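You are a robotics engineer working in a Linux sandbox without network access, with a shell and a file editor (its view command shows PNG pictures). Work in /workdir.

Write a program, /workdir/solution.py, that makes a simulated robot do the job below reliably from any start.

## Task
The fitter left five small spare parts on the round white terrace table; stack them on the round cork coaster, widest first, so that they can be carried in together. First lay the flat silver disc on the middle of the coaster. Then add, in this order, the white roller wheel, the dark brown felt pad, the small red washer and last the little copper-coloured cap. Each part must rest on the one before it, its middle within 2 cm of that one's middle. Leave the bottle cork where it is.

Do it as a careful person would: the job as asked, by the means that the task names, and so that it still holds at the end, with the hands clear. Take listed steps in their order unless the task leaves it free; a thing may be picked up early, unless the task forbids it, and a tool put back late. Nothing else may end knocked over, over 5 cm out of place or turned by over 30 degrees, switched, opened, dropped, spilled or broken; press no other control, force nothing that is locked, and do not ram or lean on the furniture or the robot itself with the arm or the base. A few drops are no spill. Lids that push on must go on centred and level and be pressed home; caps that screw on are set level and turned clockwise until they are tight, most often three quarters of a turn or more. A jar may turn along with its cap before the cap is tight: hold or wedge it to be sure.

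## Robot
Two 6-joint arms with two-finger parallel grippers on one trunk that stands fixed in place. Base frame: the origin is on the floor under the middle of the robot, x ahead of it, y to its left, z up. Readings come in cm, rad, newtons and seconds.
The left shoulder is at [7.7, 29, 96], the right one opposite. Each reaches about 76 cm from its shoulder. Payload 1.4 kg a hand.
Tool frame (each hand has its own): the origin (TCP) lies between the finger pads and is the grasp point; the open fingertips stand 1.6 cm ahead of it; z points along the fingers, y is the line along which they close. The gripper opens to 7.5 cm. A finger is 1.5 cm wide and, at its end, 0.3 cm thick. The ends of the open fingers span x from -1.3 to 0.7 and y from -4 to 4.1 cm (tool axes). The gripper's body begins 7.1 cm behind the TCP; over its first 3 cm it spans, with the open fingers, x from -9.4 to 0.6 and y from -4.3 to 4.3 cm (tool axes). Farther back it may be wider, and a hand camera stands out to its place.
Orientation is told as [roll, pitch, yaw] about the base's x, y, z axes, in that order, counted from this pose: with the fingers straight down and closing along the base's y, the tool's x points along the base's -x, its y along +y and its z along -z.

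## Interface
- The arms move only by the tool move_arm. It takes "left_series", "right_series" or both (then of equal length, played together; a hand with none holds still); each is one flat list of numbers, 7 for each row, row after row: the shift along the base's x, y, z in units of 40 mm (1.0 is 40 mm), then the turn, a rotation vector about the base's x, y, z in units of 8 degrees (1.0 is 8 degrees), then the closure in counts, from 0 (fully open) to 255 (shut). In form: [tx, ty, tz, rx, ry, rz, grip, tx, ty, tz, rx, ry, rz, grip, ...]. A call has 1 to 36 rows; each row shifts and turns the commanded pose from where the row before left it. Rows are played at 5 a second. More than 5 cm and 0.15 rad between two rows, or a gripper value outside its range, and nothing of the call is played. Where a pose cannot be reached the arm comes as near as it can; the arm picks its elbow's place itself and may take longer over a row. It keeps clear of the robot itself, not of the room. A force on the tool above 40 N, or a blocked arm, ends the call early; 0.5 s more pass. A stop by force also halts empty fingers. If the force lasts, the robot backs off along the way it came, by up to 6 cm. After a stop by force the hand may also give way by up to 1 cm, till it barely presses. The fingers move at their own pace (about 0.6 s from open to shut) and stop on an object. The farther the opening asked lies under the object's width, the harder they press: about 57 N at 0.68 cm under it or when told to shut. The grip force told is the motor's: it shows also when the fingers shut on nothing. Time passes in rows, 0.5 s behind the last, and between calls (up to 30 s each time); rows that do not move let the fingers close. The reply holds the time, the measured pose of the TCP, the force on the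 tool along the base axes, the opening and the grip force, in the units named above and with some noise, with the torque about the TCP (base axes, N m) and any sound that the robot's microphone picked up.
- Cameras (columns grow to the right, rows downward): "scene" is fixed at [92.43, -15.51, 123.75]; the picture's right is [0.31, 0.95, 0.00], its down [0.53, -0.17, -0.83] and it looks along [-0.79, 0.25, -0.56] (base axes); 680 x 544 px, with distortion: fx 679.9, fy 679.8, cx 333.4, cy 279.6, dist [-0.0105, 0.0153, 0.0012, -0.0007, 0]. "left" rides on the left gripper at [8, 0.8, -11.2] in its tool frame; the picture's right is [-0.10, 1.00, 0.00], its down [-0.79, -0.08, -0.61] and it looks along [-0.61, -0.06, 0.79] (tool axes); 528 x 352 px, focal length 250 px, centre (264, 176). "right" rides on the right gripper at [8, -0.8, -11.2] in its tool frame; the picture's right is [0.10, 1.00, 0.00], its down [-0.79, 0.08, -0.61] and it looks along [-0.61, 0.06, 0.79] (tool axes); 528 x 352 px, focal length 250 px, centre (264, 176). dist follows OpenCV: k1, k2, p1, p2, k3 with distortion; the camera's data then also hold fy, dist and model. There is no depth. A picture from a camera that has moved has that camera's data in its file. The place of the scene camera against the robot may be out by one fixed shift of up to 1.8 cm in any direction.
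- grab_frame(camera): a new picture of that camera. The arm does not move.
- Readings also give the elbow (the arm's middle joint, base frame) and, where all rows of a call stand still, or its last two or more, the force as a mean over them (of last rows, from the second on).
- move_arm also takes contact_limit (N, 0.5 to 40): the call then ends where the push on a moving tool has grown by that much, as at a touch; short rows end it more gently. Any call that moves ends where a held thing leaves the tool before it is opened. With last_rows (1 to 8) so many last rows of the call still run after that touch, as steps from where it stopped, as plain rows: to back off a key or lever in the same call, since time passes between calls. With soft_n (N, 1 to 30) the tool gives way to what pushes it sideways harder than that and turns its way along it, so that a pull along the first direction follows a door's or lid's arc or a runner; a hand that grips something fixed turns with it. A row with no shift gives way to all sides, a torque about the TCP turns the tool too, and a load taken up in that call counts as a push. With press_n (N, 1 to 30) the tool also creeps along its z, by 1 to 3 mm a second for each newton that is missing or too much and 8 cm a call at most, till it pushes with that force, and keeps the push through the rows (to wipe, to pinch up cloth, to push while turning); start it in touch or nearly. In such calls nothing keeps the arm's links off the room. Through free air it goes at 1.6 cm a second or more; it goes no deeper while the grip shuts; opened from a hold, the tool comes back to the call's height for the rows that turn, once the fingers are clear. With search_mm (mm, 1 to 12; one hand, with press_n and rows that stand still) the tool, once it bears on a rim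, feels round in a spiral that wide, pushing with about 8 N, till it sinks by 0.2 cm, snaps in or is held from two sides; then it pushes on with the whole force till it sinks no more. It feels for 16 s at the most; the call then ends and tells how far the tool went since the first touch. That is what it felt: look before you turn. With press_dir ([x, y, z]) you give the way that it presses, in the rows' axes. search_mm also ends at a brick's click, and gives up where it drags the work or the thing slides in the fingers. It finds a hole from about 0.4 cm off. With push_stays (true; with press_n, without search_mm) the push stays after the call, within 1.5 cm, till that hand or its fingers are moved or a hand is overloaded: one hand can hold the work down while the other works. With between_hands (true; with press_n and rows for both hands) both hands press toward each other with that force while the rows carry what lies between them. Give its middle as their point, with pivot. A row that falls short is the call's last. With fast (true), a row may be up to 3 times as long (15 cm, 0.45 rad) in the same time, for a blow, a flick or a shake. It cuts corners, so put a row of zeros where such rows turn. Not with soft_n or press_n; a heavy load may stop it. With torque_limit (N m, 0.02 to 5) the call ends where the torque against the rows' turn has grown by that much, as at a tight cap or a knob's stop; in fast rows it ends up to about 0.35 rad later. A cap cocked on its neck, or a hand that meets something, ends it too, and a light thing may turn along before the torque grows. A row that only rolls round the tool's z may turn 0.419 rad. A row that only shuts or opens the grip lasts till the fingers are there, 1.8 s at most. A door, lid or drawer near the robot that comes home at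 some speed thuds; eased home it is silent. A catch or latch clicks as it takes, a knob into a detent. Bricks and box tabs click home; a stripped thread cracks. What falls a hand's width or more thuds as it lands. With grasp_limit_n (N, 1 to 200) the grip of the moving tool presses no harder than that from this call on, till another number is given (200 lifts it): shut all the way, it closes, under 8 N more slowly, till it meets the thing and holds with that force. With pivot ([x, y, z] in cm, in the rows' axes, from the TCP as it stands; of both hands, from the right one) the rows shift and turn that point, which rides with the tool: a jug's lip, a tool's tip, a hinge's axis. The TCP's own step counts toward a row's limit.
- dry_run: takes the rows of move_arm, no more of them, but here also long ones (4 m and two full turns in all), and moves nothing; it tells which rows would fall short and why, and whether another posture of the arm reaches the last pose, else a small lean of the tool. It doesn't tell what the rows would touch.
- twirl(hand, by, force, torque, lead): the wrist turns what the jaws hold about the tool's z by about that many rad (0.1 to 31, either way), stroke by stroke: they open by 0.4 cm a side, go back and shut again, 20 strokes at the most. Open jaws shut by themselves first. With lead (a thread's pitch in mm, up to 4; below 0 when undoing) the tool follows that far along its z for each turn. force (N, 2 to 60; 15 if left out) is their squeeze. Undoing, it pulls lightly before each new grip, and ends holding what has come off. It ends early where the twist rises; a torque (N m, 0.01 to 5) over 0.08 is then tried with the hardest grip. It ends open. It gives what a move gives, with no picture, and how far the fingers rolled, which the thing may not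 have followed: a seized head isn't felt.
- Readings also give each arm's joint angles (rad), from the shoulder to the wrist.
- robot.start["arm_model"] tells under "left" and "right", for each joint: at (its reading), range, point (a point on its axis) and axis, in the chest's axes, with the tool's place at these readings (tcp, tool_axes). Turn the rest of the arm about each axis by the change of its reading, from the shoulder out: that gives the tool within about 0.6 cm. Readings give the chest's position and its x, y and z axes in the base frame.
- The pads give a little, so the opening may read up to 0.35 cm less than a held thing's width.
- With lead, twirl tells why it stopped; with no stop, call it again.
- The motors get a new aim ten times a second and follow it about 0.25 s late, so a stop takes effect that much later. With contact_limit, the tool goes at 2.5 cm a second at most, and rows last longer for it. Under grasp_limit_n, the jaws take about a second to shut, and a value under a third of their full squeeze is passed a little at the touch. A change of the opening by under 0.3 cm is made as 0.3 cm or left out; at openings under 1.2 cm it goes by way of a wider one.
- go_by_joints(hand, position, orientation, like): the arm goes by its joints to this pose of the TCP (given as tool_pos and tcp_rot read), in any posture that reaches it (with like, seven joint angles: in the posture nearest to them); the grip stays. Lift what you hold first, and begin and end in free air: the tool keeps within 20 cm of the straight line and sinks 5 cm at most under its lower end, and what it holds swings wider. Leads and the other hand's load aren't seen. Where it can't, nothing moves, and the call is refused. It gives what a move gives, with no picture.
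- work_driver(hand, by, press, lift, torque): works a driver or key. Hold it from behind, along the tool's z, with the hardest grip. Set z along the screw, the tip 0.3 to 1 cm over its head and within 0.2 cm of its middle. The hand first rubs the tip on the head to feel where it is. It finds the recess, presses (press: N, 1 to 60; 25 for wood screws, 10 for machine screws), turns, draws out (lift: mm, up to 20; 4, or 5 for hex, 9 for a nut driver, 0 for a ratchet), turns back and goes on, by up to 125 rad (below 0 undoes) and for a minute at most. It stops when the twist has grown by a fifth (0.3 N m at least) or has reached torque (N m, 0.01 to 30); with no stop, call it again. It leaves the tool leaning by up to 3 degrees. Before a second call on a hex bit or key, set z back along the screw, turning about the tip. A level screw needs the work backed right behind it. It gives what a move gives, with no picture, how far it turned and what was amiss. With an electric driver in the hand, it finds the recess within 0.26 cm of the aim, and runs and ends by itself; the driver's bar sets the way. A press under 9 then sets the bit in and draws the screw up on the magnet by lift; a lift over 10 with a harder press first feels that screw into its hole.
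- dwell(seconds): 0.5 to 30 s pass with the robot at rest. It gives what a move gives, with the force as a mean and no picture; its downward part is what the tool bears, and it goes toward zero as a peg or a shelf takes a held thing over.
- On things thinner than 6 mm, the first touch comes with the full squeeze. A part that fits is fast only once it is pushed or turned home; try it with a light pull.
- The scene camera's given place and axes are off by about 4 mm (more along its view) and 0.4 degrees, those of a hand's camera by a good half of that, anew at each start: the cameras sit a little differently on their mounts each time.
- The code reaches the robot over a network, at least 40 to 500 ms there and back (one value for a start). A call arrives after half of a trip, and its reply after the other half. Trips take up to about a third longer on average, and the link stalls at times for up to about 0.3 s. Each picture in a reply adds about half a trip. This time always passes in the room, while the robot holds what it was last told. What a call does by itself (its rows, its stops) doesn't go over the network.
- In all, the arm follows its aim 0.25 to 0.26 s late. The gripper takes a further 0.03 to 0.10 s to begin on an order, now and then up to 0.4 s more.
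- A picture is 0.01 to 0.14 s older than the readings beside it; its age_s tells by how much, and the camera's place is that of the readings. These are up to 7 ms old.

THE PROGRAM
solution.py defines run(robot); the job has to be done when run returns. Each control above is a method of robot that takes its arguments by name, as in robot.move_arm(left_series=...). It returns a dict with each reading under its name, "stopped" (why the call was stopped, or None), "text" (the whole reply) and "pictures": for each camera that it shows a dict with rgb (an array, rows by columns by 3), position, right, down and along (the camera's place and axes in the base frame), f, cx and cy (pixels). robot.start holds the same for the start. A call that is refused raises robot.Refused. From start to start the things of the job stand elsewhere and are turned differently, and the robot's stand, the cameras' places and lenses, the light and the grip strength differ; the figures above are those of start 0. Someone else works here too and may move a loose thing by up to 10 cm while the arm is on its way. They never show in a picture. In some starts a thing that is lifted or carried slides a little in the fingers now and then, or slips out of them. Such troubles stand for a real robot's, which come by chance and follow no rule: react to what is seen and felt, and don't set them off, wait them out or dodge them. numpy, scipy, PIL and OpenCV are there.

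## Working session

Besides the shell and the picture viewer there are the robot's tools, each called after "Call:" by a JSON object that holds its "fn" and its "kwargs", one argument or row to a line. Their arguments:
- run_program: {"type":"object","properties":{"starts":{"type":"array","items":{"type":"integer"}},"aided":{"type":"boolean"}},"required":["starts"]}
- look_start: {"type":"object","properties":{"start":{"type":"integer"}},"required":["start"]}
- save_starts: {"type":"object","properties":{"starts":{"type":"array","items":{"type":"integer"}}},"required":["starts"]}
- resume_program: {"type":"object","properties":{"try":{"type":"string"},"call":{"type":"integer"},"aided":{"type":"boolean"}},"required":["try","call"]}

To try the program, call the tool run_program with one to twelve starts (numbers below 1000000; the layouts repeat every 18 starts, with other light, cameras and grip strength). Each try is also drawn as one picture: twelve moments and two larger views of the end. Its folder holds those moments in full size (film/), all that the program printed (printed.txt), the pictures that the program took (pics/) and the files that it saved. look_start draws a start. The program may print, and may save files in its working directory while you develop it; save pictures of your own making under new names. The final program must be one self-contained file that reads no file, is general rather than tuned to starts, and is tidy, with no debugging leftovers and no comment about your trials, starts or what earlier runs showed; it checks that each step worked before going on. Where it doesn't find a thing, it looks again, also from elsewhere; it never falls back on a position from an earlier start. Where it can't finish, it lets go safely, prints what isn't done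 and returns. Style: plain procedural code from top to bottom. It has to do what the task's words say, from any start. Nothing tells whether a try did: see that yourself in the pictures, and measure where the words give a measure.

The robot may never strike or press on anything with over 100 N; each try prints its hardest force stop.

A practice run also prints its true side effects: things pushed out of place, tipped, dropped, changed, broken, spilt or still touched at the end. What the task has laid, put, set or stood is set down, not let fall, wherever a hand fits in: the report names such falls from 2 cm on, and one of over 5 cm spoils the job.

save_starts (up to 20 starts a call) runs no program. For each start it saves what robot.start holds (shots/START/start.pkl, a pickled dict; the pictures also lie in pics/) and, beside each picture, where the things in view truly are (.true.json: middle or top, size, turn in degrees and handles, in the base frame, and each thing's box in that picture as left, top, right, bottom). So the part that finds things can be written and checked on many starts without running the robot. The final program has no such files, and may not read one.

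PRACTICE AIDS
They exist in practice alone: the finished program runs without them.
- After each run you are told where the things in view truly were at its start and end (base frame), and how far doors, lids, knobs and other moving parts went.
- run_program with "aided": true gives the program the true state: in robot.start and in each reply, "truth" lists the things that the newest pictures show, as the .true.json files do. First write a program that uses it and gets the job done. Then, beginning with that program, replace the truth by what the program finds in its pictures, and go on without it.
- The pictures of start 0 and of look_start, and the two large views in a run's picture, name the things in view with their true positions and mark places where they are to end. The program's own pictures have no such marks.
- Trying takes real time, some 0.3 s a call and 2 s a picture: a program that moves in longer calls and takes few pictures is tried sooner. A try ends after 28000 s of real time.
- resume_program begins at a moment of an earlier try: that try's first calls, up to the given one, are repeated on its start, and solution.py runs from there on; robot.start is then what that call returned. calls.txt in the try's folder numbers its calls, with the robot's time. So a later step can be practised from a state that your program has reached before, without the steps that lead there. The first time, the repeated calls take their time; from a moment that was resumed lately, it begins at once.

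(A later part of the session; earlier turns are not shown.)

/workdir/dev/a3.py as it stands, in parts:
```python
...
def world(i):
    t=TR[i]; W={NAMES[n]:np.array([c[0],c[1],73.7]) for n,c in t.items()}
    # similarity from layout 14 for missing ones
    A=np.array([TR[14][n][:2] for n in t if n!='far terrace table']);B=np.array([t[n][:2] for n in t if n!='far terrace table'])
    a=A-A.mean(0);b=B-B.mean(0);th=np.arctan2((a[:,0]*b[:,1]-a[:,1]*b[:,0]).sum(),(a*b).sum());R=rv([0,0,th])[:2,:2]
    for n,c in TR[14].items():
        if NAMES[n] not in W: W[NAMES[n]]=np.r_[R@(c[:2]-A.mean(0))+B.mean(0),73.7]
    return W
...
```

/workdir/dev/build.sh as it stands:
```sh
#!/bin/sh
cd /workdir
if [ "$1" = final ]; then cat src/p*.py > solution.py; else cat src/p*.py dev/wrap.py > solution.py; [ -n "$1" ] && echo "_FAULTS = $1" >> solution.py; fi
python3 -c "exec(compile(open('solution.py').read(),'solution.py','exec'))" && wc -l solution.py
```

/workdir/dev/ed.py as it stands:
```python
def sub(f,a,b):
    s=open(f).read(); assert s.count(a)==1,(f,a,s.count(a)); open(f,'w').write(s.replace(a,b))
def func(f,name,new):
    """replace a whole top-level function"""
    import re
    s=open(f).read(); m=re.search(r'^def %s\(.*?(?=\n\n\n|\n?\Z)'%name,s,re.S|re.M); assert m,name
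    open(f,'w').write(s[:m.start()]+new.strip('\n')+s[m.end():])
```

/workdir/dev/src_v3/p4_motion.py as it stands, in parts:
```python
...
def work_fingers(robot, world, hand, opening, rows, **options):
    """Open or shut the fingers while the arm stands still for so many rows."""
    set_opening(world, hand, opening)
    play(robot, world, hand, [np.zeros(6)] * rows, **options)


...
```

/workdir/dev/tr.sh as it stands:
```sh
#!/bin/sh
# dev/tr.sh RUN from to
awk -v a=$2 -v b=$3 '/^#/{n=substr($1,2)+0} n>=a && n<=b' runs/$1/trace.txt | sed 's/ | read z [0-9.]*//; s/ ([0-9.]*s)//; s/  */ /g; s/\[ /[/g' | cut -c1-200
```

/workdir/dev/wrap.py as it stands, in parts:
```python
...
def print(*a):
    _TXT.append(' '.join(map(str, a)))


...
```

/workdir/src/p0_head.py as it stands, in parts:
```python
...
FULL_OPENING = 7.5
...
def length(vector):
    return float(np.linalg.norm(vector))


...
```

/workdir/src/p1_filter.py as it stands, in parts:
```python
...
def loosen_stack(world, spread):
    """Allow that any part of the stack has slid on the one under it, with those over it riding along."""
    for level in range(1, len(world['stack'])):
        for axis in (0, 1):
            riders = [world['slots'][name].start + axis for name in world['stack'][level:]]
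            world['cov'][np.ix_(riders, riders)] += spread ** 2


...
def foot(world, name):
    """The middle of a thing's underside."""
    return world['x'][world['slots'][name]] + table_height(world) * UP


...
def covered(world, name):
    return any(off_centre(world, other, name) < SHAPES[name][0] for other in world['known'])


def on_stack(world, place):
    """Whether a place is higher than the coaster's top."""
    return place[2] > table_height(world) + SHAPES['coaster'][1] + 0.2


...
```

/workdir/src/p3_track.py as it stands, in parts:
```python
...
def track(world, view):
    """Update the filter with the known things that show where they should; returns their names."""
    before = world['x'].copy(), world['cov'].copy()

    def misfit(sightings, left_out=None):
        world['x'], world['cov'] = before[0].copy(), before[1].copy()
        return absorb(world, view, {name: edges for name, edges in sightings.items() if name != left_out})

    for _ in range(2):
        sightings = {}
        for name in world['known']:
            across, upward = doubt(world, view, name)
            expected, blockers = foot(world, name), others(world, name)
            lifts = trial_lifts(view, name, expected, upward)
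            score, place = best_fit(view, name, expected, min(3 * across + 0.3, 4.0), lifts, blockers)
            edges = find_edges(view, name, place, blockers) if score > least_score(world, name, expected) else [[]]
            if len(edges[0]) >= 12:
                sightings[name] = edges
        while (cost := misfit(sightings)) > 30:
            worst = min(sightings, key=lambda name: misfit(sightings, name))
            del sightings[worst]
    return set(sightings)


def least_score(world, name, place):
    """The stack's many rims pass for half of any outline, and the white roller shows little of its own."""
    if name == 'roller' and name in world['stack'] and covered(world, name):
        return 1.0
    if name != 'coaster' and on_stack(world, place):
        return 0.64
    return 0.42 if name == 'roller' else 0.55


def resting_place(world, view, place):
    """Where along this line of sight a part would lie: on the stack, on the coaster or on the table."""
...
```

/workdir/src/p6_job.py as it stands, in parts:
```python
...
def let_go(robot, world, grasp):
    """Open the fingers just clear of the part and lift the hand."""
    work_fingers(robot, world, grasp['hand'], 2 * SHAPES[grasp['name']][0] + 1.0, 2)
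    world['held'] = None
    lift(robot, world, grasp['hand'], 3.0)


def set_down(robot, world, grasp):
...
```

View /workdir/pics/m1.png

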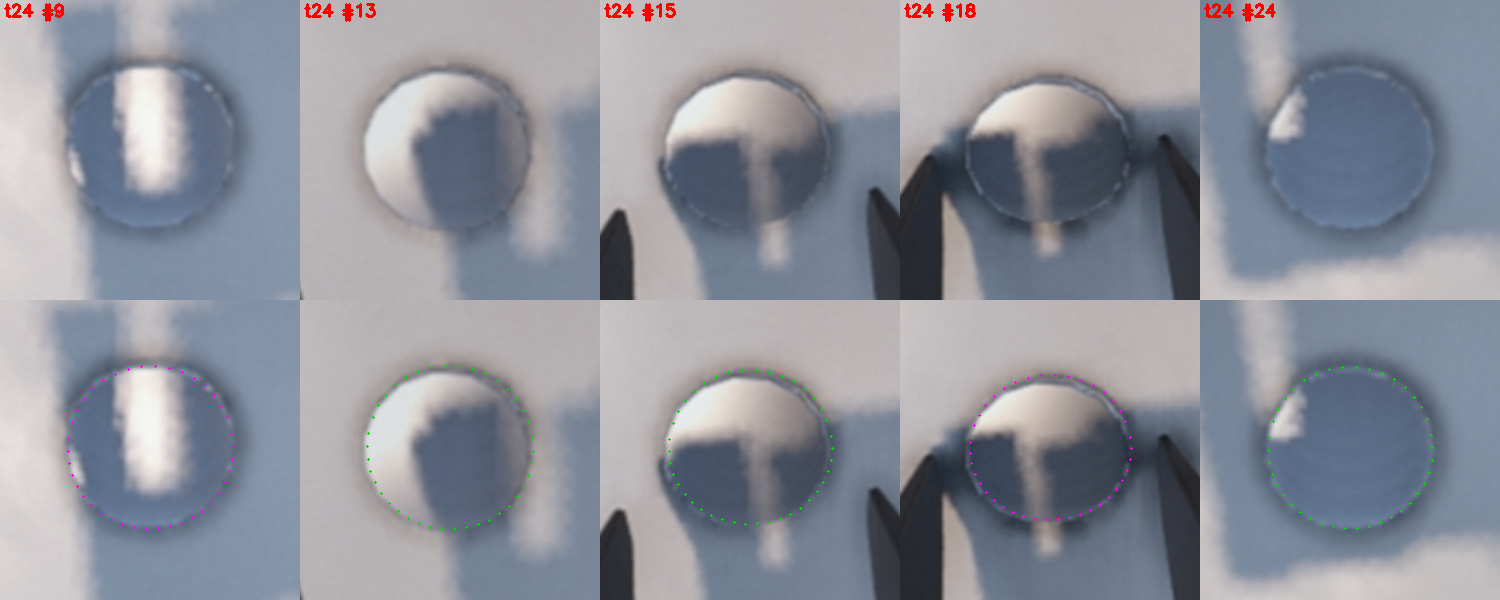

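View /workdir/pics/m2.png

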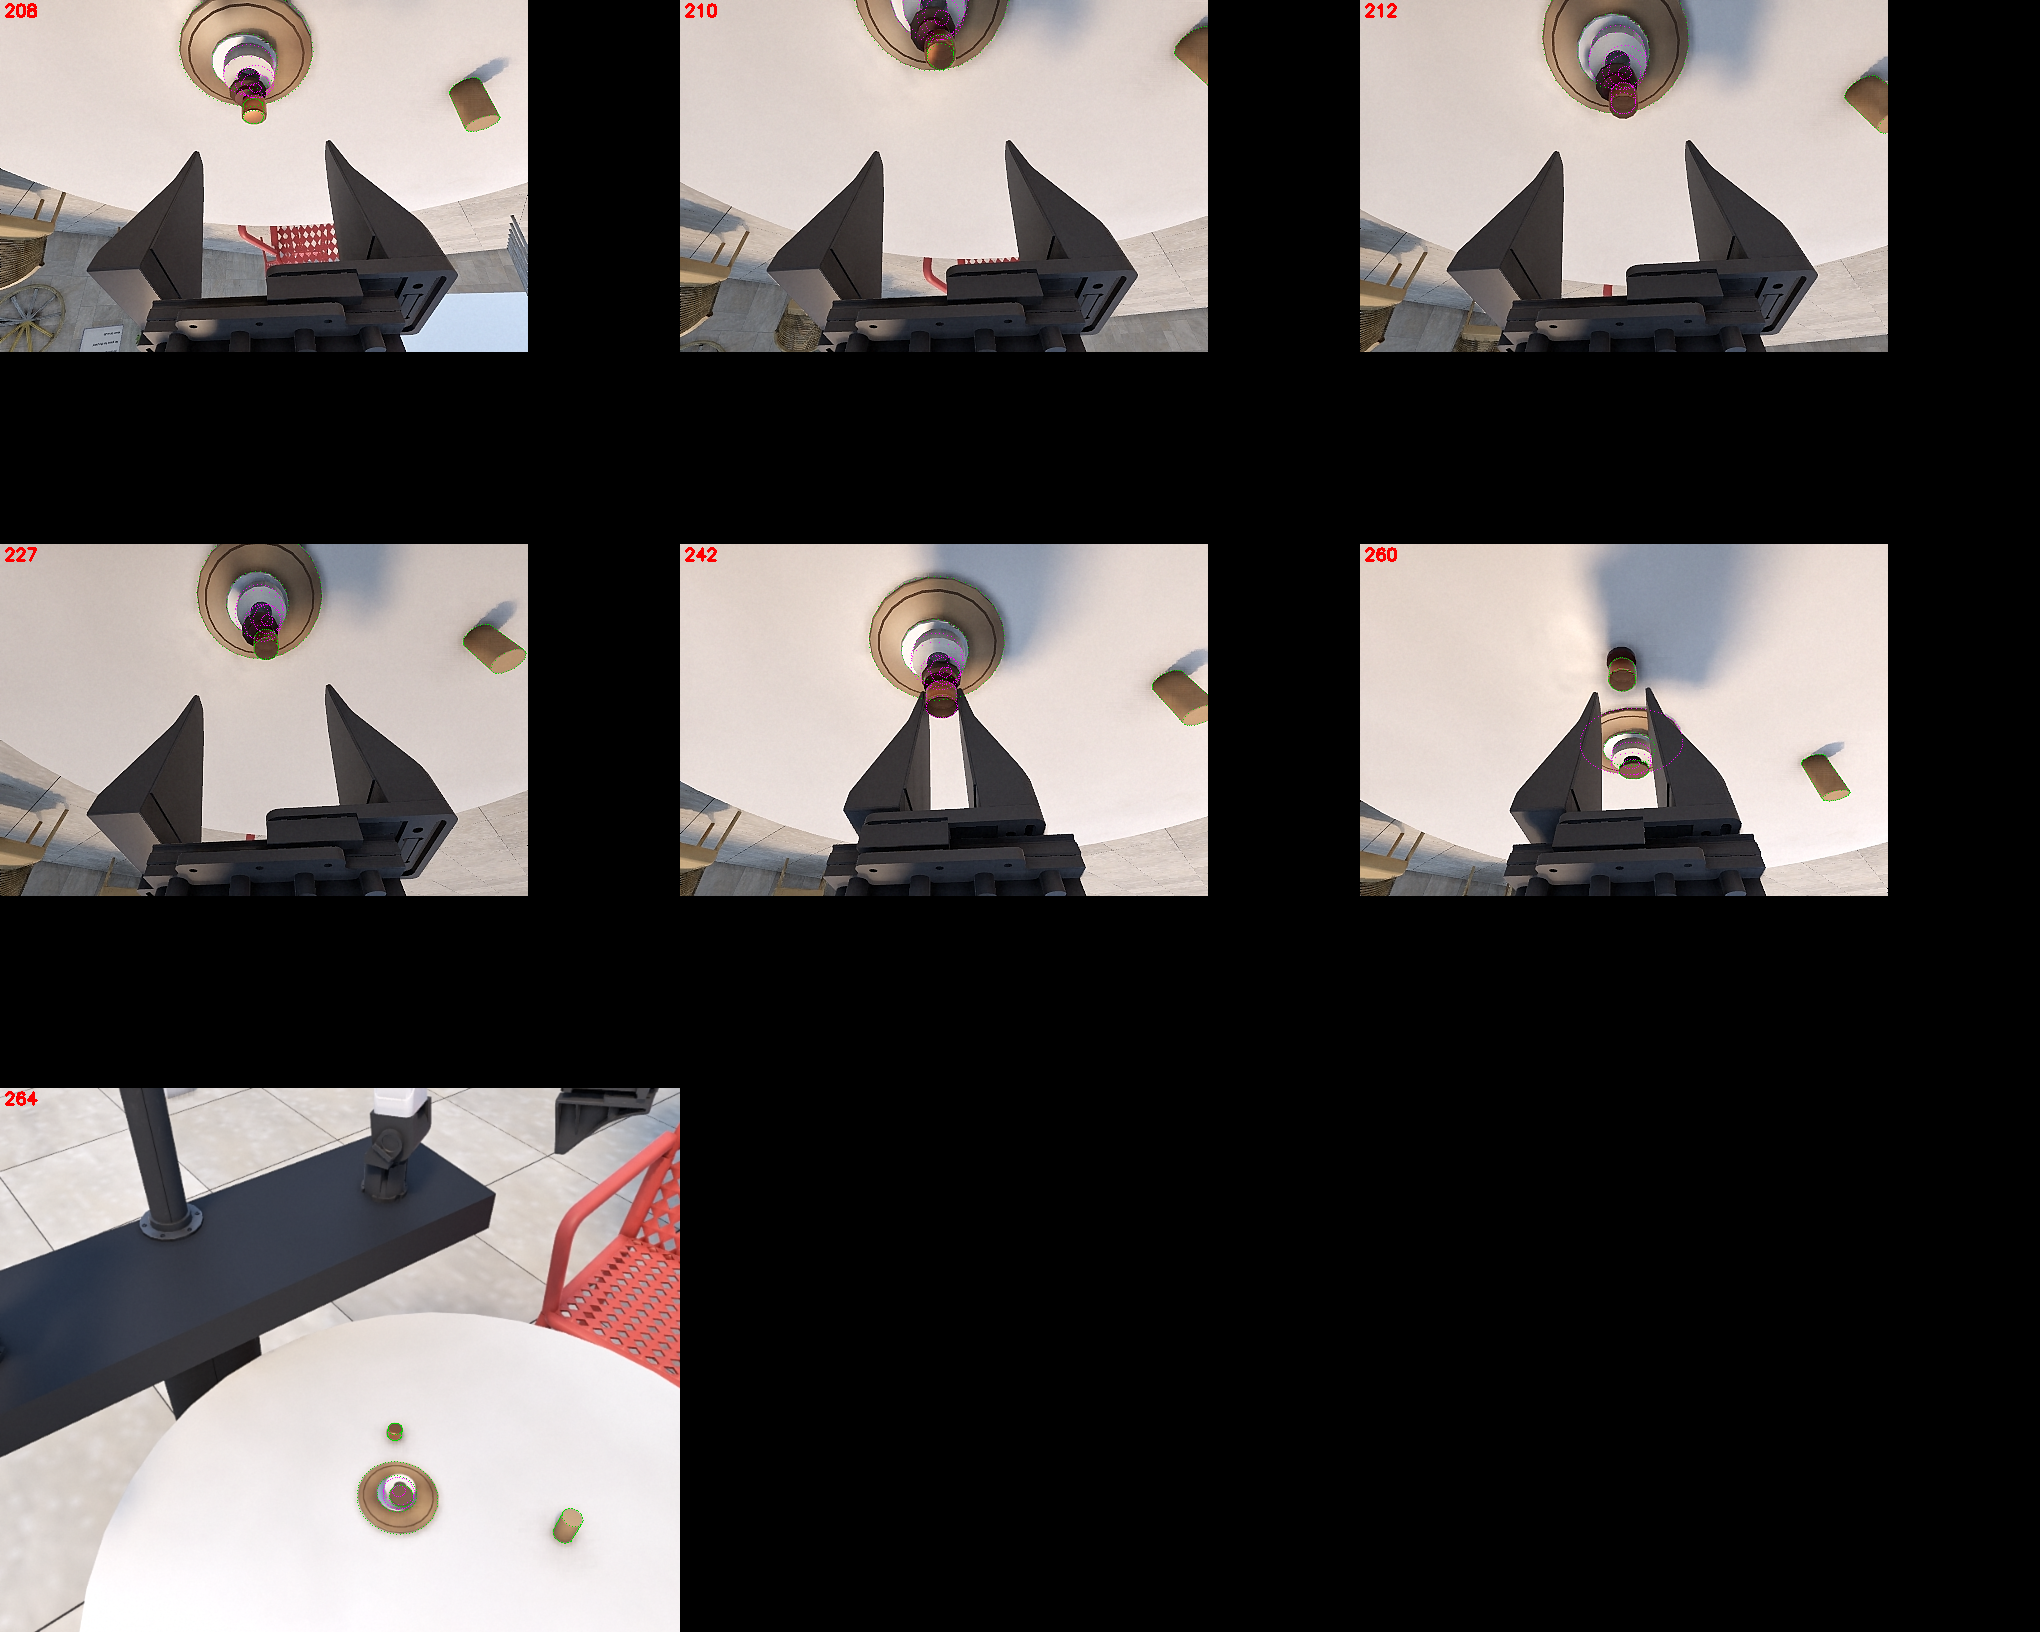

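```bash
cd /workdir && dev/tr.sh 012_start20 49 62 | cut -c1-190; python3 - <<'E'
import pickle
L=[x for x in pickle.load(open('runs/012_start20/log.pkl','rb'))['log'] if x[0] not in('view','world')]
print(L[53][2]['text'][:300]); 
for i in (52,53,56,57,58):
    print(i+1,[(t['name'],t.get('middle')) for t in (L[i][2].get('truth') or []) if 'roller' in t['name']])
E
dev/tr.sh 012_start20 130 215 | grep -v " cmd " | cut -c1-150
```

```text
#49 look right z 73.61 coaster 0.82 washer 0.92 roller 0.79 disc 0.85 | h 0.24 roll 0.1 miss [0.3 0.1 0.08]
#50 72s r cmd [0.24 0.17 0.4 ] got [0.19 0.12 0.15] tip [40.31 -20.6 ] h 0.39 roll -0.0 tilt 2.6 w 5.20 F [0. -0. -2.] g 0 miss [0.08 0.04 -0.07]
#51 73s r cmd [-0.39 -0.19 -0.41] got [-0.02 -0.03 -0.01] tip [40.29 -20.63] h 0.38 roll 0.0 tilt 2.5 w 5.20 F [-0. -1. -1.] g 0 miss [0.12 0.06 -0.06]
#52 look right z 73.64 coaster 0.84 washer 0.89 roller 0.80 disc 0.83 | h 0.35 roll 0.0 miss [0.11 0.09 -0.02]
#53 77s r cmd [0. 0. 0.] got [-0.01 -0.03 -0.02] tip [40.28 -20.68] h 0.33 roll 0.0 tilt 2.5 w 3.30 F [-1. 0. -0.] g 9 miss [0.13 0.12 -0. ]
 STOP #54 stopped in row 5 (right hand): the held thing left the tool; the commanded pose is now the measured one
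#54 80s r cmd [0.31 0.08 2.13] got [-0.01 0.02 1.68] tip [40.28 -20.66] h 2.01 roll 0.0 tilt 2.8 w 0.00 F [-3. -2. 1.] g 17
Setback: the right arm was stopped: stopped in row 5 (right hand): the held thing left the tool; the commanded pose is now the measured one
#55 81s r cmd [0. 0. 0.] got [0.01 0.01 0.01] tip [40.29 -20.65] h 2.02 roll 0.0 tilt 2.8 w 0.00 F [-1. -0. -0.] g 16
#56 83s r cmd [0.29 0.08 3.53] got [-0.1 -0.02 2.88] tip [40.18 -20.68] h 4.90 roll 0.1 tilt 3.0 w 0.00 F [-0. -0. -1.] g 17
#57 85s r cmd [0. 0. 0.] got [0.01 -0.03 0. ] tip [40.19 -20.71] h 4.90 roll 0.1 tilt 3.0 w 7.50 F [1. 0. -2.] g 0 miss [0.09 0.12 -4.58]
#58 look right z 73.65 coaster 0.94 cap 0.81 washer 0.84 disc 0.90 roller 0.78 | h 4.86 roll 0.1 miss [0.13 0.03 -4.55]
== roller: right tilt 3 swing 30 at [40.87 -20.47 73.65] level 0.01 tip_shift [0.1 -0.15 0.1 ]
#59 88s r cmd [0.25 0.11 1.45] got [0.5 0.04 1.86] tip [40.78 -20.88] h 6.72 roll 0.0 tilt 3.4 w 7.50 F [-1. -1. -2.] g 0 miss [-0.13 0.22 -6.42]
#60 look right z 73.70 coaster 0.76 pad 0.97 cap 0.85 washer 0.85 disc 0.63 roller 0.85 | h 6.75 roll -0.4 miss [-0.14 0.34 -6.44]
#61 90s r cmd [-0.34 0.09 -4.23] got [0.1 0.28 -3.49] tip [41.03 -20.63] h 3.25 roll -0.8 tilt 4.2 w 5.40 F [0. -0. 3.] g 0 miss [-0.49 0.25 -2.95]
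#62 look right z 73.71 cap 0.60 washer 0.86 roller 0.87 | h 3.27 roll -0.7 miss [-0.53 0.24 -2.97]
time: 79.8
left_tool_pos: [25.93, 40.26, 101.14]
left_tcp_rot: [0.01, -0.115, 0.553]
left_ft_force: [-2.0, -0.8, -0.5]
left_wrist_torque: [0.03, 0.0, 0.01]
left_gripper_width: 5.67
left_gripper_force: 0.1
left_joint angles: [-0.476, -0.112, 0.0, 1.792, 1.347, 1.59, 0.079]
left_elbow: [5.1, 29.6, 122
53 [('door roller', None)]
54 [('door roller', None)]
57 [('door roller', None)]
58 [('door roller', None)]
59 [('door roller', None)]
#132 look right z 73.74 | h 1.20 roll -0.1 miss [13.4 -0.86 1.18] held 0.78 [0.22 0.14 0. ] near 0.77
FAULT #133 washer at 0.6 from the stack
Setback: the washer has slipped out
#137 look right z 73.72 coaster 0.95 cork 0.89 cap 0.91 disc 0.90 pad 0.96 washer 0.86 | h 7.34 roll 0.1 miss [-0.47 0.19 -5.1 ]
== washer: right tilt 3 swing 0 at [43.86 -5.68 76.1 ] level 2.38 tip_shift [0.12 -0.15 0.05]
#139 look right z 73.73 coaster 0.96 cork 0.92 cap 0.90 disc 0.89 pad 0.96 washer 0.85 | h 9.02 roll 0.1 miss [-0.34 0.18 -6.64]
** stacked disc [-0.09 -0.12 0.05] roller [0.08 -0. 0.02] pad [-0.16 -0.22 -0.01] washer [-0.29 0.36 0. ]
== cap: right tilt 21 swing 0 at [54.9 -9.75 73.7 ] level -0.02 tip_shift [0.12 -0.15 0.05]
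#141 look right z 73.82 cork 0.62 cap 0.87 | h 7.17 roll 0.1 miss [-0.19 -0.49 -6.89]
#143 look right z 73.86 coaster 0.58 cork 0.80 cap 0.86 pad 0.72 | h 2.41 roll -0.1 miss [0.15 0.15 -2.12]
#146 look right z 73.86 coaster 0.56 cork 0.84 cap 0.88 pad 0.00 | h 0.82 roll 0.1 miss [-0.11 0.11 -0.54]
#149 look right z 73.86 coaster 0.61 cork 0.65 cap 0.87 | h 0.21 roll 0.1 miss [0.03 0.1 0.07]
#151 look right z 73.86 coaster 0.62 cork 0.61 cap 0.84 | h 0.07 roll 0.1 miss [0.05 0.12 0.21]
#154 look right z 73.86 coaster 0.59 cork 0.90 | h 1.43 roll -0.0 miss [-8.41 8.17 1.4 ] held 0.83 [-0.06 0.1 0. ] near 0.83
FAULT #155 cap at 2.3 from the stack
Setback: the cap has slipped out
#159 look right z 73.85 coaster 0.84 cork 0.91 -washer 0.27 | h 7.75 roll 0.1 miss [6.67 -9.19 -7.73]
#161 look scene z 73.85 coaster 0.98 cork 0.91 disc 0.69 -washer 0.17
#163 look right z 73.86 coaster 0.87 cork 0.89 disc 0.61 -washer 0.29 | h 14.68 roll -0.0 miss [10.08 -15.39 -14.57]
#165 look right z 73.86 coaster 0.97 disc 0.67 -washer 0.45 | h 14.42 roll 0.2 miss [9.04 4.28 -14.32]
#167 look right z 73.85 coaster 0.90 cork 0.87 -washer 0.45 | h 13.84 roll 0.1 miss [20.02 17.36 -13.73]
#169 look right z 73.85 coaster 0.92 -washer 0.50 | h 14.48 roll -0.1 miss [25.88 -15.09 -14.37]
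#172 look left z 73.85 coaster 0.90 pad 0.84 -washer 0.44
#174 look left z 73.85 coaster 0.94 cork 0.89 -washer 0.42
#176 look left z 73.85 coaster 0.84 disc 0.74
#178 look left z 73.87 coaster 0.89
Setback: the cap is not to be seen
#180 look scene z 73.86 coaster 0.98 cork 0.91 disc 0.71 -washer 0.17
#182 look right z 73.86 coaster 0.88 cork 0.90 disc 0.58 -washer 0.33 | h 14.63 roll 0.2 miss [10.14 -15.43 -14.53]
#184 look right z 73.87 coaster 0.96 disc 0.61 -washer 0.41 | h 14.48 roll 0.4 miss [9. 4.3 -14.37]
#186 look right z 73.87 coaster 0.89 cork 0.82 disc 0.55 -washer 0.42 | h 13.81 roll 0.1 miss [20.08 17.13 -13.7 ]
#188 look right z 73.87 coaster 0.92 -washer 0.49 | h 14.48 roll -0.3 miss [25.91 -15.2 -14.37]
#191 look left z 73.87 coaster 0.90 -washer 0.45
#193 look left z 73.87 coaster 0.98 cork 0.90 disc 0.56 -washer 0.36 cap 0.57
== cap: right tilt 6 swing -45 at [47.62 -6.62 74.23] level 0.36 tip_shift [0.08 -0.15 0.12]
#196 look right z 73.88 coaster 0.95 cork 0.93 disc 0.92 -washer 0.45 cap 0.57 | h 7.10 roll 1.1 miss [-0.56 0.25 -6.43]
#198 look right z 73.88 coaster 0.94 cork 0.94 disc 0.64 -washer 0.50 cap 0.62 | h 2.87 roll -0.0 miss [0.03 -0.13 -2.19]
#201 look right z 73.87 coaster 0.91 cork 0.72 disc 0.60 -washer 0.45 cap 0.64 | h 1.05 roll 0.1 miss [0.18 -0.09 -0.37]
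#204 look right z 73.87 coaster 0.91 cork 0.69 disc 0.57 -washer 0.42 cap 0.61 | h 0.89 roll -0.0 miss [0.1 -0.15 -0.2 ]
#207 look right z 73.87 coaster 0.92 cork 0.72 -washer 0.44 cap 0.61 | h 0.89 roll 0.2 miss [-0.1 -0.22 -0.21]
#210 look right z 73.87 coaster 0.95 cork 0.91 disc 0.65 -washer 0.45 | h 2.16 roll -0.1 miss [-3.94 -0.42 0.91] held 0.61 [0.08 0.06 0. ] near 0.61
#212 look right z 73.89 coaster 0.97 disc 0.67 | h 4.56 roll 0.4 miss [-0.12 0.25 -1.53] held 0.66 [-0.02 0. 0. ] near 0.66
#214 look right z 73.89 coaster 0.97 cork 0.68 disc 0.72 -washer 0.11 | h 5.70 roll 0.4 miss [-0.16 0.26 -2.66] held 0.63 [0.07 -0.07 0. ] near 0.63
#215 look scene z 73.89 coaster 0.90 cork 0.90 disc 0.95 -washer 0.12
Setback: the washer is not where it was
```

```bash
cd /workdir && python3 - <<'E'
import sys; sys.path.insert(0,'dev')
from ed import *
f='src/p3_track.py'
func(f,'least_score','''
def least_score(world, name, place):
    """The score that a fit needs.  The stack's many rims pass for half of any outline; pale parts show little of theirs."""
    if name == 'roller' and name in world['stack'] and covered(world, name):
        return 1.0
    if name != 'coaster' and on_stack(world, place):
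        return 0.64
    expected = name in world['known'] and length(place - foot(world, name)) < 1.5
    return 0.42 if name == 'roller' or name == 'disc' and expected else 0.55
''')
sub('src/p6_job.py','''        world['held'] = None
        work_fingers(robot, world, grasp['hand'], FULL_OPENING, 3)
''','''        world['held'] = None
        loosen_stack(world, 0.3)
        work_fingers(robot, world, grasp['hand'], FULL_OPENING, 3)
''')
E
dev/build.sh; grep -h "w 3\.[2-5]. .* g 1[0-9]\|w 3\.[2-5]. .* g [5-9] " runs/01[01]*/trace.txt | grep "cmd \[0. 0. 0.\]" | grep -o " w [0-9.]*" | sort | uniq -c | tr '\n' ' '
```

```text
1205 solution.py
      1  w 3.27       3  w 3.28       3  w 3.29       3  w 3.30       1  w 3.34       1  w 3.38       3  w 3.40       2  w 3.42       2  w 3.43       1  w 3.48       2  w 3.51       1  w 3.52       3  w 3.53 
```

Call:
{"fn": "run_program", "kwargs": {
  "starts": [131,132,133,134,135,136,137,138,139,140,141,142]
}}

```text
start 131: the program ran to its end; ended at 200 s after 143 calls; force stops 0; side effects: none; picture: runs/013_start131/film.png
truly, at the start (base frame, cm): shower screen middle [47.3, 14.6, 73.9], turned -179.0 degrees; cork coaster middle [47.7, -0.4, 73.9], turned -179.0 degrees; door roller middle [46.0, -15.4, 74.3], turned -179.0 degrees; felt pad middle [37.4, 11.4, 73.9], turned -179.0 degrees; tap washer middle [36.9, -8.7, 73.9], turned -179.0 degrees; pipe cap middle [58.8, -3.1, 74.4], turned -179.0 degrees; cork middle [62.4, 11.9, 75.7], turned -179.0 degrees; far terrace table middle [60.7, -0.1, 36.6], turned -179.0 degrees
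truly, at the end (base frame, cm): shower screen middle [47.5, -0.4, 74.3], turned 165.0 degrees; cork coaster middle [47.7, -0.4, 73.9], turned -179.0 degrees; door roller middle [47.6, -0.3, 75.1], turned -164.0 degrees; felt pad middle [47.6, -0.4, 75.9], turned 164.0 degrees; tap washer middle [47.4, -0.4, 76.2], turned -178.0 degrees; pipe cap middle [47.6, -0.4, 77.1], turned -170.0 degrees
All five parts are stacked on the coaster.
['** stacked disc [-0.01  0.05  0.07] roller [-0.06  0.01  0.02] pad [-0.06 -0.18 -0.03] washer [-0.13  0.06  0.03] cap [ 0.2   0.02 -0.  ]']

start 132: the program ran to its end; ended at 292 s after 183 calls; force stops 0; side effects: none; picture: runs/013_start132/film.png
truly, at the start (base frame, cm): shower screen middle [42.1, 23.6, 73.9], turned 180.0 degrees; cork coaster middle [42.1, 8.6, 73.9], turned 180.0 degrees; door roller middle [40.1, -6.4, 74.3], turned 180.0 degrees; felt pad middle [32.1, 20.6, 73.9], turned 180.0 degrees; tap washer middle [31.1, 0.6, 73.9], turned 180.0 degrees; pipe cap middle [53.1, 5.5, 74.4], turned 180.0 degrees; cork middle [57.1, 20.5, 75.7], turned 180.0 degrees; far terrace table middle [55.1, 8.5, 36.6], turned 180.0 degrees
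truly, at the end (base frame, cm): shower screen middle [41.9, 8.5, 74.3], turned 151.0 degrees; cork coaster middle [42.1, 8.6, 73.9], turned -180.0 degrees; door roller middle [42.1, 8.4, 75.1], turned -164.0 degrees; felt pad middle [42.0, 8.3, 75.9], turned 168.0 degrees; tap washer middle [41.9, 8.5, 76.2], turned -175.0 degrees; pipe cap middle [41.9, 8.4, 77.1], turned 176.0 degrees; cork middle [57.1, 20.5, 75.7], turned 180.0 degrees
Setback: the disc is not where it was
Setback: the fingers missed the washer
All five parts are stacked on the coaster.
['** stacked disc [-0.1  -0.21  0.04] roller [ 0.11 -0.03 -0.01] pad [-0.16 -0.12 -0.03] washer [ 0.1   0.13 -0.01] cap [-0.09 -0.1   0.  ]']

start 133: the program ran to its end; ended at 220 s after 156 calls; force stops 0; side effects: none; picture: runs/013_start133/film.png
truly, at the start (base frame, cm): shower screen middle [44.9, 10.4, 73.9], turned -177.0 degrees; cork coaster middle [45.7, -4.6, 73.9], turned -177.0 degrees; door roller middle [44.4, -19.7, 74.3], turned -177.0 degrees; felt pad middle [35.0, 6.8, 73.9], turned -177.0 degrees; tap washer middle [35.1, -13.2, 73.9], turned -177.0 degrees; pipe cap middle [56.8, -7.0, 74.4], turned -177.0 degrees; far terrace table middle [58.6, -3.9, 36.6], turned -177.0 degrees; cork middle [60.0, 8.1, 75.7], turned -177.0 degrees
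truly, at the end (base frame, cm): shower screen middle [45.5, -4.7, 74.3], turned 168.0 degrees; cork coaster middle [45.6, -4.6, 73.9], turned -177.0 degrees; door roller middle [45.5, -4.5, 75.1], turned -160.0 degrees; felt pad middle [45.4, -4.6, 75.9], turned 172.0 degrees; tap washer middle [45.3, -4.6, 76.2], turned -174.0 degrees; pipe cap middle [45.0, -4.6, 77.1], turned -169.0 degrees
Setback: the pad has moved
All five parts are stacked on the coaster.
['** stacked disc [-0.07  0.02  0.09] roller [-0.11  0.11  0.02] pad [-0.07 -0.17 -0.03] washer [-0.06  0.09  0.  ] cap [-0.34 -0.1  -0.  ]']

start 134: the program ran to its end; ended at 243 s after 157 calls; force stops 0; side effects: none; picture: runs/013_start134/film.png
truly, at the start (base frame, cm): shower screen middle [44.0, 11.0, 73.9], turned -175.0 degrees; cork coaster middle [45.2, -4.0, 73.9], turned -175.0 degrees; door roller middle [44.4, -19.1, 74.3], turned -175.0 degrees; felt pad middle [34.2, 7.2, 73.9], turned -175.0 degrees; tap washer middle [34.9, -12.8, 73.9], turned -175.0 degrees; pipe cap middle [56.4, -6.1, 74.4], turned -175.0 degrees; cork middle [59.2, 9.2, 75.7], turned -175.0 degrees; far terrace table middle [58.1, -2.9, 36.6], turned -175.0 degrees
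truly, at the end (base frame, cm): shower screen middle [45.2, -4.1, 74.3], turned 173.0 degrees; cork coaster middle [45.2, -4.0, 73.9], turned -175.0 degrees; door roller middle [45.1, -3.7, 75.1], turned -157.0 degrees; felt pad middle [45.0, -3.9, 75.9], turned 165.0 degrees; tap washer middle [44.9, -3.6, 76.2], turned -170.0 degrees; pipe cap middle [45.0, -3.6, 77.1], turned -167.0 degrees
Setback: the disc has moved
All five parts are stacked on the coaster.
['** stacked disc [ 0.15 -0.01  0.03] roller [-0.04  0.05  0.02] pad [-0.33  0.06 -0.03] washer [-0.06  0.3   0.03] cap [ 0.06  0.02 -0.  ]']

start 135: the program ran to its end; ended at 193 s after 145 calls; force stops 0; side effects: none; picture: runs/013_start135/film.png
truly, at the start (base frame, cm): shower screen middle [42.5, 9.3, 73.9], turned -178.0 degrees; cork coaster middle [43.0, -5.7, 73.9], turned -178.0 degrees; door roller middle [41.4, -20.7, 74.3], turned -178.0 degrees; felt pad middle [32.6, 6.0, 73.9], turned -178.0 degrees; tap washer middle [32.2, -14.0, 73.9], turned -178.0 degrees; pipe cap middle [54.0, -8.4, 74.4], turned -178.0 degrees; cork middle [57.6, 6.8, 75.7], turned -178.0 degrees; far terrace table middle [56.0, -5.3, 36.6], turned -178.0 degrees
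truly, at the end (base frame, cm): shower screen middle [42.8, -5.5, 74.3], turned 167.0 degrees; cork coaster middle [43.0, -5.7, 73.9], turned -178.0 degrees; door roller middle [42.8, -5.3, 75.1], turned -160.0 degrees; felt pad middle [42.6, -5.4, 75.9], turned 162.0 degrees; tap washer middle [42.6, -5.3, 76.2], turned -176.0 degrees; pipe cap middle [42.5, -5.4, 77.1], turned -169.0 degrees
All five parts are stacked on the coaster.
['** stacked disc [-0.04  0.27  0.04] roller [-0.03  0.03  0.02] pad [-0.3  -0.06 -0.01] washer [0.03 0.12 0.01] cap [-0.17 -0.12 -0.  ]']

start 136: the program ran to its end; ended at 204 s after 153 calls; force stops 0; side effects: none; picture: runs/013_start136/film.png
truly, at the start (base frame, cm): shower screen middle [48.6, 16.6, 73.9], turned 175.0 degrees; cork coaster middle [47.4, 1.6, 73.9], turned 175.0 degrees; door roller middle [44.1, -13.2, 74.3], turned 175.0 degrees; felt pad middle [38.4, 14.4, 73.9], turned 175.0 degrees; tap washer middle [35.7, -5.5, 73.9], turned 175.0 degrees; pipe cap middle [58.1, -2.3, 74.4], turned 175.0 degrees
truly, at the end (base frame, cm): shower screen middle [47.5, 1.3, 74.3], turned 157.0 degrees; cork coaster middle [47.4, 1.6, 73.9], turned 175.0 degrees; door roller middle [47.7, 1.5, 75.1], turned -165.0 degrees; felt pad middle [47.6, 1.6, 75.9], turned 167.0 degrees; tap washer middle [48.0, 1.4, 76.2], turned -147.0 degrees; pipe cap middle [47.9, 1.6, 77.1], turned -176.0 degrees
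All five parts are stacked on the coaster.
['** stacked disc [ 0.19 -0.22  0.06] roller [ 0.04  0.2  -0.01] pad [-0.02 -0.01 -0.02] washer [ 0.36 -0.22  0.03] cap [-0.04  0.26 -0.  ]']

start 137: the program ran to its end; ended at 258 s after 148 calls; force stops 0; side effects: none; picture: runs/013_start137/film.png
truly, at the start (base frame, cm): shower screen middle [50.6, 13.6, 73.9], turned 177.0 degrees; cork coaster middle [49.7, -1.4, 73.9], turned 177.0 degrees; door roller middle [46.9, -16.3, 74.3], turned 177.0 degrees; felt pad middle [40.4, 11.2, 73.9], turned 177.0 degrees; tap washer middle [38.3, -8.8, 73.9], turned 177.0 degrees; pipe cap middle [60.5, -5.0, 74.4], turned 177.0 degrees; far terrace table middle [62.7, -2.2, 36.6], turned 177.0 degrees
truly, at the end (base frame, cm): shower screen middle [49.9, -1.5, 74.3], turned 161.0 degrees; cork coaster middle [49.7, -1.4, 73.9], turned 177.0 degrees; door roller middle [50.2, -1.1, 75.1], turned -168.0 degrees; felt pad middle [50.2, -1.1, 75.9], turned 172.0 degrees; tap washer middle [50.4, -1.5, 76.2], turned -167.0 degrees; pipe cap middle [50.5, -1.3, 77.1], turned -175.0 degrees
All five parts are stacked on the coaster.
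['** stacked disc [0.2  0.05 0.05] roller [ 0.28  0.34 -0.02] pad [-0.06 -0.06 -0.02] washer [ 0.22 -0.38  0.03] cap [ 0.14  0.14 -0.  ]']

start 138: the program ran to its end; ended at 245 s after 162 calls; force stops 0; side effects: none; picture: runs/013_start138/film.png
truly, at the start (base frame, cm): shower screen middle [46.0, 15.7, 73.9], turned -176.0 degrees; cork coaster middle [47.1, 0.7, 73.9], turned -176.0 degrees; door roller middle [46.3, -14.4, 74.3], turned -176.0 degrees; felt pad middle [36.2, 11.9, 73.9], turned -176.0 degrees; tap washer middle [36.8, -8.1, 73.9], turned -176.0 degrees; pipe cap middle [58.3, -1.4, 74.4], turned -176.0 degrees; far terrace table middle [60.1, 1.7, 36.6], turned -176.0 degrees; cork middle [61.2, 13.8, 75.7], turned -176.0 degrees
truly, at the end (base frame, cm): shower screen middle [47.2, 0.5, 74.3], turned 168.0 degrees; cork coaster middle [47.1, 0.7, 73.9], turned -176.0 degrees; door roller middle [47.4, 0.8, 75.1], turned -161.0 degrees; felt pad middle [47.2, 0.9, 75.9], turned 168.0 degrees; tap washer middle [47.4, 0.9, 76.2], turned -159.0 degrees; pipe cap middle [47.2, 0.8, 77.1], turned -169.0 degrees
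Setback: the pad has moved
Setback: the pad is not where it was
All five parts are stacked on the coaster.
['** stacked disc [ 0.1  -0.18  0.12] roller [ 0.13  0.31 -0.04] pad [-0.11  0.05 -0.03] washer [0.21 0.05 0.03] cap [-0.34 -0.19 -0.  ]']

start 139: the program ran to its end; ended at 199 s after 140 calls; force stops 0; side effects: none; picture: runs/013_start139/film.png
truly, at the start (base frame, cm): shower screen middle [38.8, 25.0, 73.9], turned -179.0 degrees; cork coaster middle [39.1, 10.0, 73.9], turned -179.0 degrees; door roller middle [37.4, -5.1, 74.3], turned -179.0 degrees; felt pad middle [28.8, 21.7, 73.9], turned -179.0 degrees; tap washer middle [28.3, 1.7, 73.9], turned -179.0 degrees; pipe cap middle [50.2, 7.2, 74.4], turned -179.0 degrees; cork middle [53.8, 22.3, 75.7], turned -179.0 degrees; far terrace table middle [52.1, 10.2, 36.6], turned -179.0 degrees
truly, at the end (base frame, cm): shower screen middle [39.2, 9.9, 74.3], turned 158.0 degrees; cork coaster middle [39.1, 10.0, 73.9], turned -179.0 degrees; door roller middle [39.5, 9.8, 75.1], turned -161.0 degrees; felt pad middle [39.5, 9.6, 75.9], turned 169.0 degrees; tap washer middle [39.6, 9.5, 76.2], turned -157.0 degrees; pipe cap middle [39.7, 9.3, 77.1], turned 177.0 degrees; cork middle [53.8, 22.3, 75.7], turned -179.0 degrees
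All five parts are stacked on the coaster.
['** stacked disc [ 0.11 -0.02  0.07] roller [ 0.27 -0.13 -0.03] pad [-0.02 -0.17 -0.03] washer [ 0.2  -0.16 -0.  ] cap [ 0.03 -0.12  0.  ]']

start 140: the program ran to its end; ended at 222 s after 148 calls; force stops 0; side effects: none; picture: runs/013_start140/film.png
truly, at the start (base frame, cm): shower screen middle [43.3, 14.8, 73.9], turned 179.0 degrees; cork coaster middle [43.2, -0.2, 73.9], turned 179.0 degrees; door roller middle [41.0, -15.1, 74.3], turned 179.0 degrees; felt pad middle [33.3, 11.9, 73.9], turned 179.0 degrees; tap washer middle [32.1, -8.0, 73.9], turned 179.0 degrees; pipe cap middle [54.1, -3.3, 74.4], turned 179.0 degrees; cork middle [58.3, 11.7, 75.7], turned 179.0 degrees; far terrace table middle [56.2, -0.3, 36.6], turned 179.0 degrees
truly, at the end (base frame, cm): shower screen middle [43.0, 0.0, 74.3], turned 162.0 degrees; cork coaster middle [43.2, -0.2, 73.9], turned 179.0 degrees; door roller middle [43.1, 0.2, 75.1], turned -163.0 degrees; felt pad middle [42.9, 0.2, 75.9], turned 174.0 degrees; tap washer middle [43.1, 0.3, 76.2], turned -163.0 degrees; pipe cap middle [43.0, 0.3, 77.1], turned -170.0 degrees
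All five parts are stacked on the coaster.
['** stacked disc [-0.11  0.23  0.1 ] roller [ 0.16  0.31 -0.02] pad [-0.3  -0.17 -0.03] washer [0.2  0.03 0.01] cap [-0.13  0.02 -0.  ]']

start 141: the program ran to its end; ended at 226 s after 152 calls; force stops 0; side effects: none; picture: runs/013_start141/film.png
truly, at the start (base frame, cm): shower screen middle [49.9, 8.7, 73.9], turned -177.0 degrees; cork coaster middle [50.6, -6.3, 73.9], turned -177.0 degrees; door roller middle [49.3, -21.4, 74.3], turned -177.0 degrees; felt pad middle [40.1, 5.2, 73.9], turned -177.0 degrees; tap washer middle [40.0, -14.8, 73.9], turned -177.0 degrees; pipe cap middle [61.7, -8.8, 74.4], turned -177.0 degrees; far terrace table middle [63.6, -5.7, 36.6], turned -177.0 degrees; cork middle [65.0, 6.4, 75.7], turned -177.0 degrees
truly, at the end (base frame, cm): shower screen middle [50.4, -6.2, 74.3], turned 169.0 degrees; cork coaster middle [50.6, -6.3, 73.9], turned -177.0 degrees; door roller middle [50.7, -6.1, 75.1], turned -160.0 degrees; felt pad middle [50.6, -6.2, 75.9], turned 165.0 degrees; tap washer middle [50.8, -6.2, 76.2], turned -173.0 degrees; pipe cap middle [50.8, -6.0, 77.1], turned -170.0 degrees
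All five parts are stacked on the coaster.
['** stacked disc [0.   0.2  0.04] roller [0.13 0.03 0.03] pad [-0.05 -0.19 -0.02] washer [0.14 0.13 0.03] cap [0.04 0.09 0.  ]']

start 142: the program ran to its end; ended at 193 s after 142 calls; force stops 0; side effects: none; picture: runs/013_start142/film.png
truly, at the start (base frame, cm): shower screen middle [36.6, 29.0, 73.9], turned -174.0 degrees; cork coaster middle [38.2, 14.1, 73.9], turned -174.0 degrees; door roller middle [37.9, -1.0, 74.3], turned -174.0 degrees; felt pad middle [27.0, 24.9, 73.9], turned -174.0 degrees; tap washer middle [28.2, 4.9, 73.9], turned -174.0 degrees; pipe cap middle [49.5, 12.4, 74.4], turned -174.0 degrees; cork middle [51.8, 27.7, 75.7], turned -174.0 degrees; far terrace table middle [51.2, 15.6, 36.6], turned -174.0 degrees
truly, at the end (base frame, cm): shower screen middle [38.1, 14.1, 74.3], turned 162.0 degrees; cork coaster middle [38.2, 14.1, 73.9], turned -174.0 degrees; door roller middle [38.3, 14.2, 75.1], turned -155.0 degrees; felt pad middle [38.3, 14.1, 75.9], turned 174.0 degrees; tap washer middle [38.5, 14.1, 76.2], turned -139.0 degrees; pipe cap middle [38.4, 14.1, 77.1], turned -178.0 degrees; cork middle [51.8, 27.7, 75.7], turned -174.0 degrees
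All five parts are stacked on the coaster.
['** stacked disc [ 0.05 -0.07  0.02] roller [0.15 0.05 0.01] pad [-0.13  0.02 -0.03] washer [ 0.24 -0.02  0.01] cap [-0.1 -0.  -0. ]']
```

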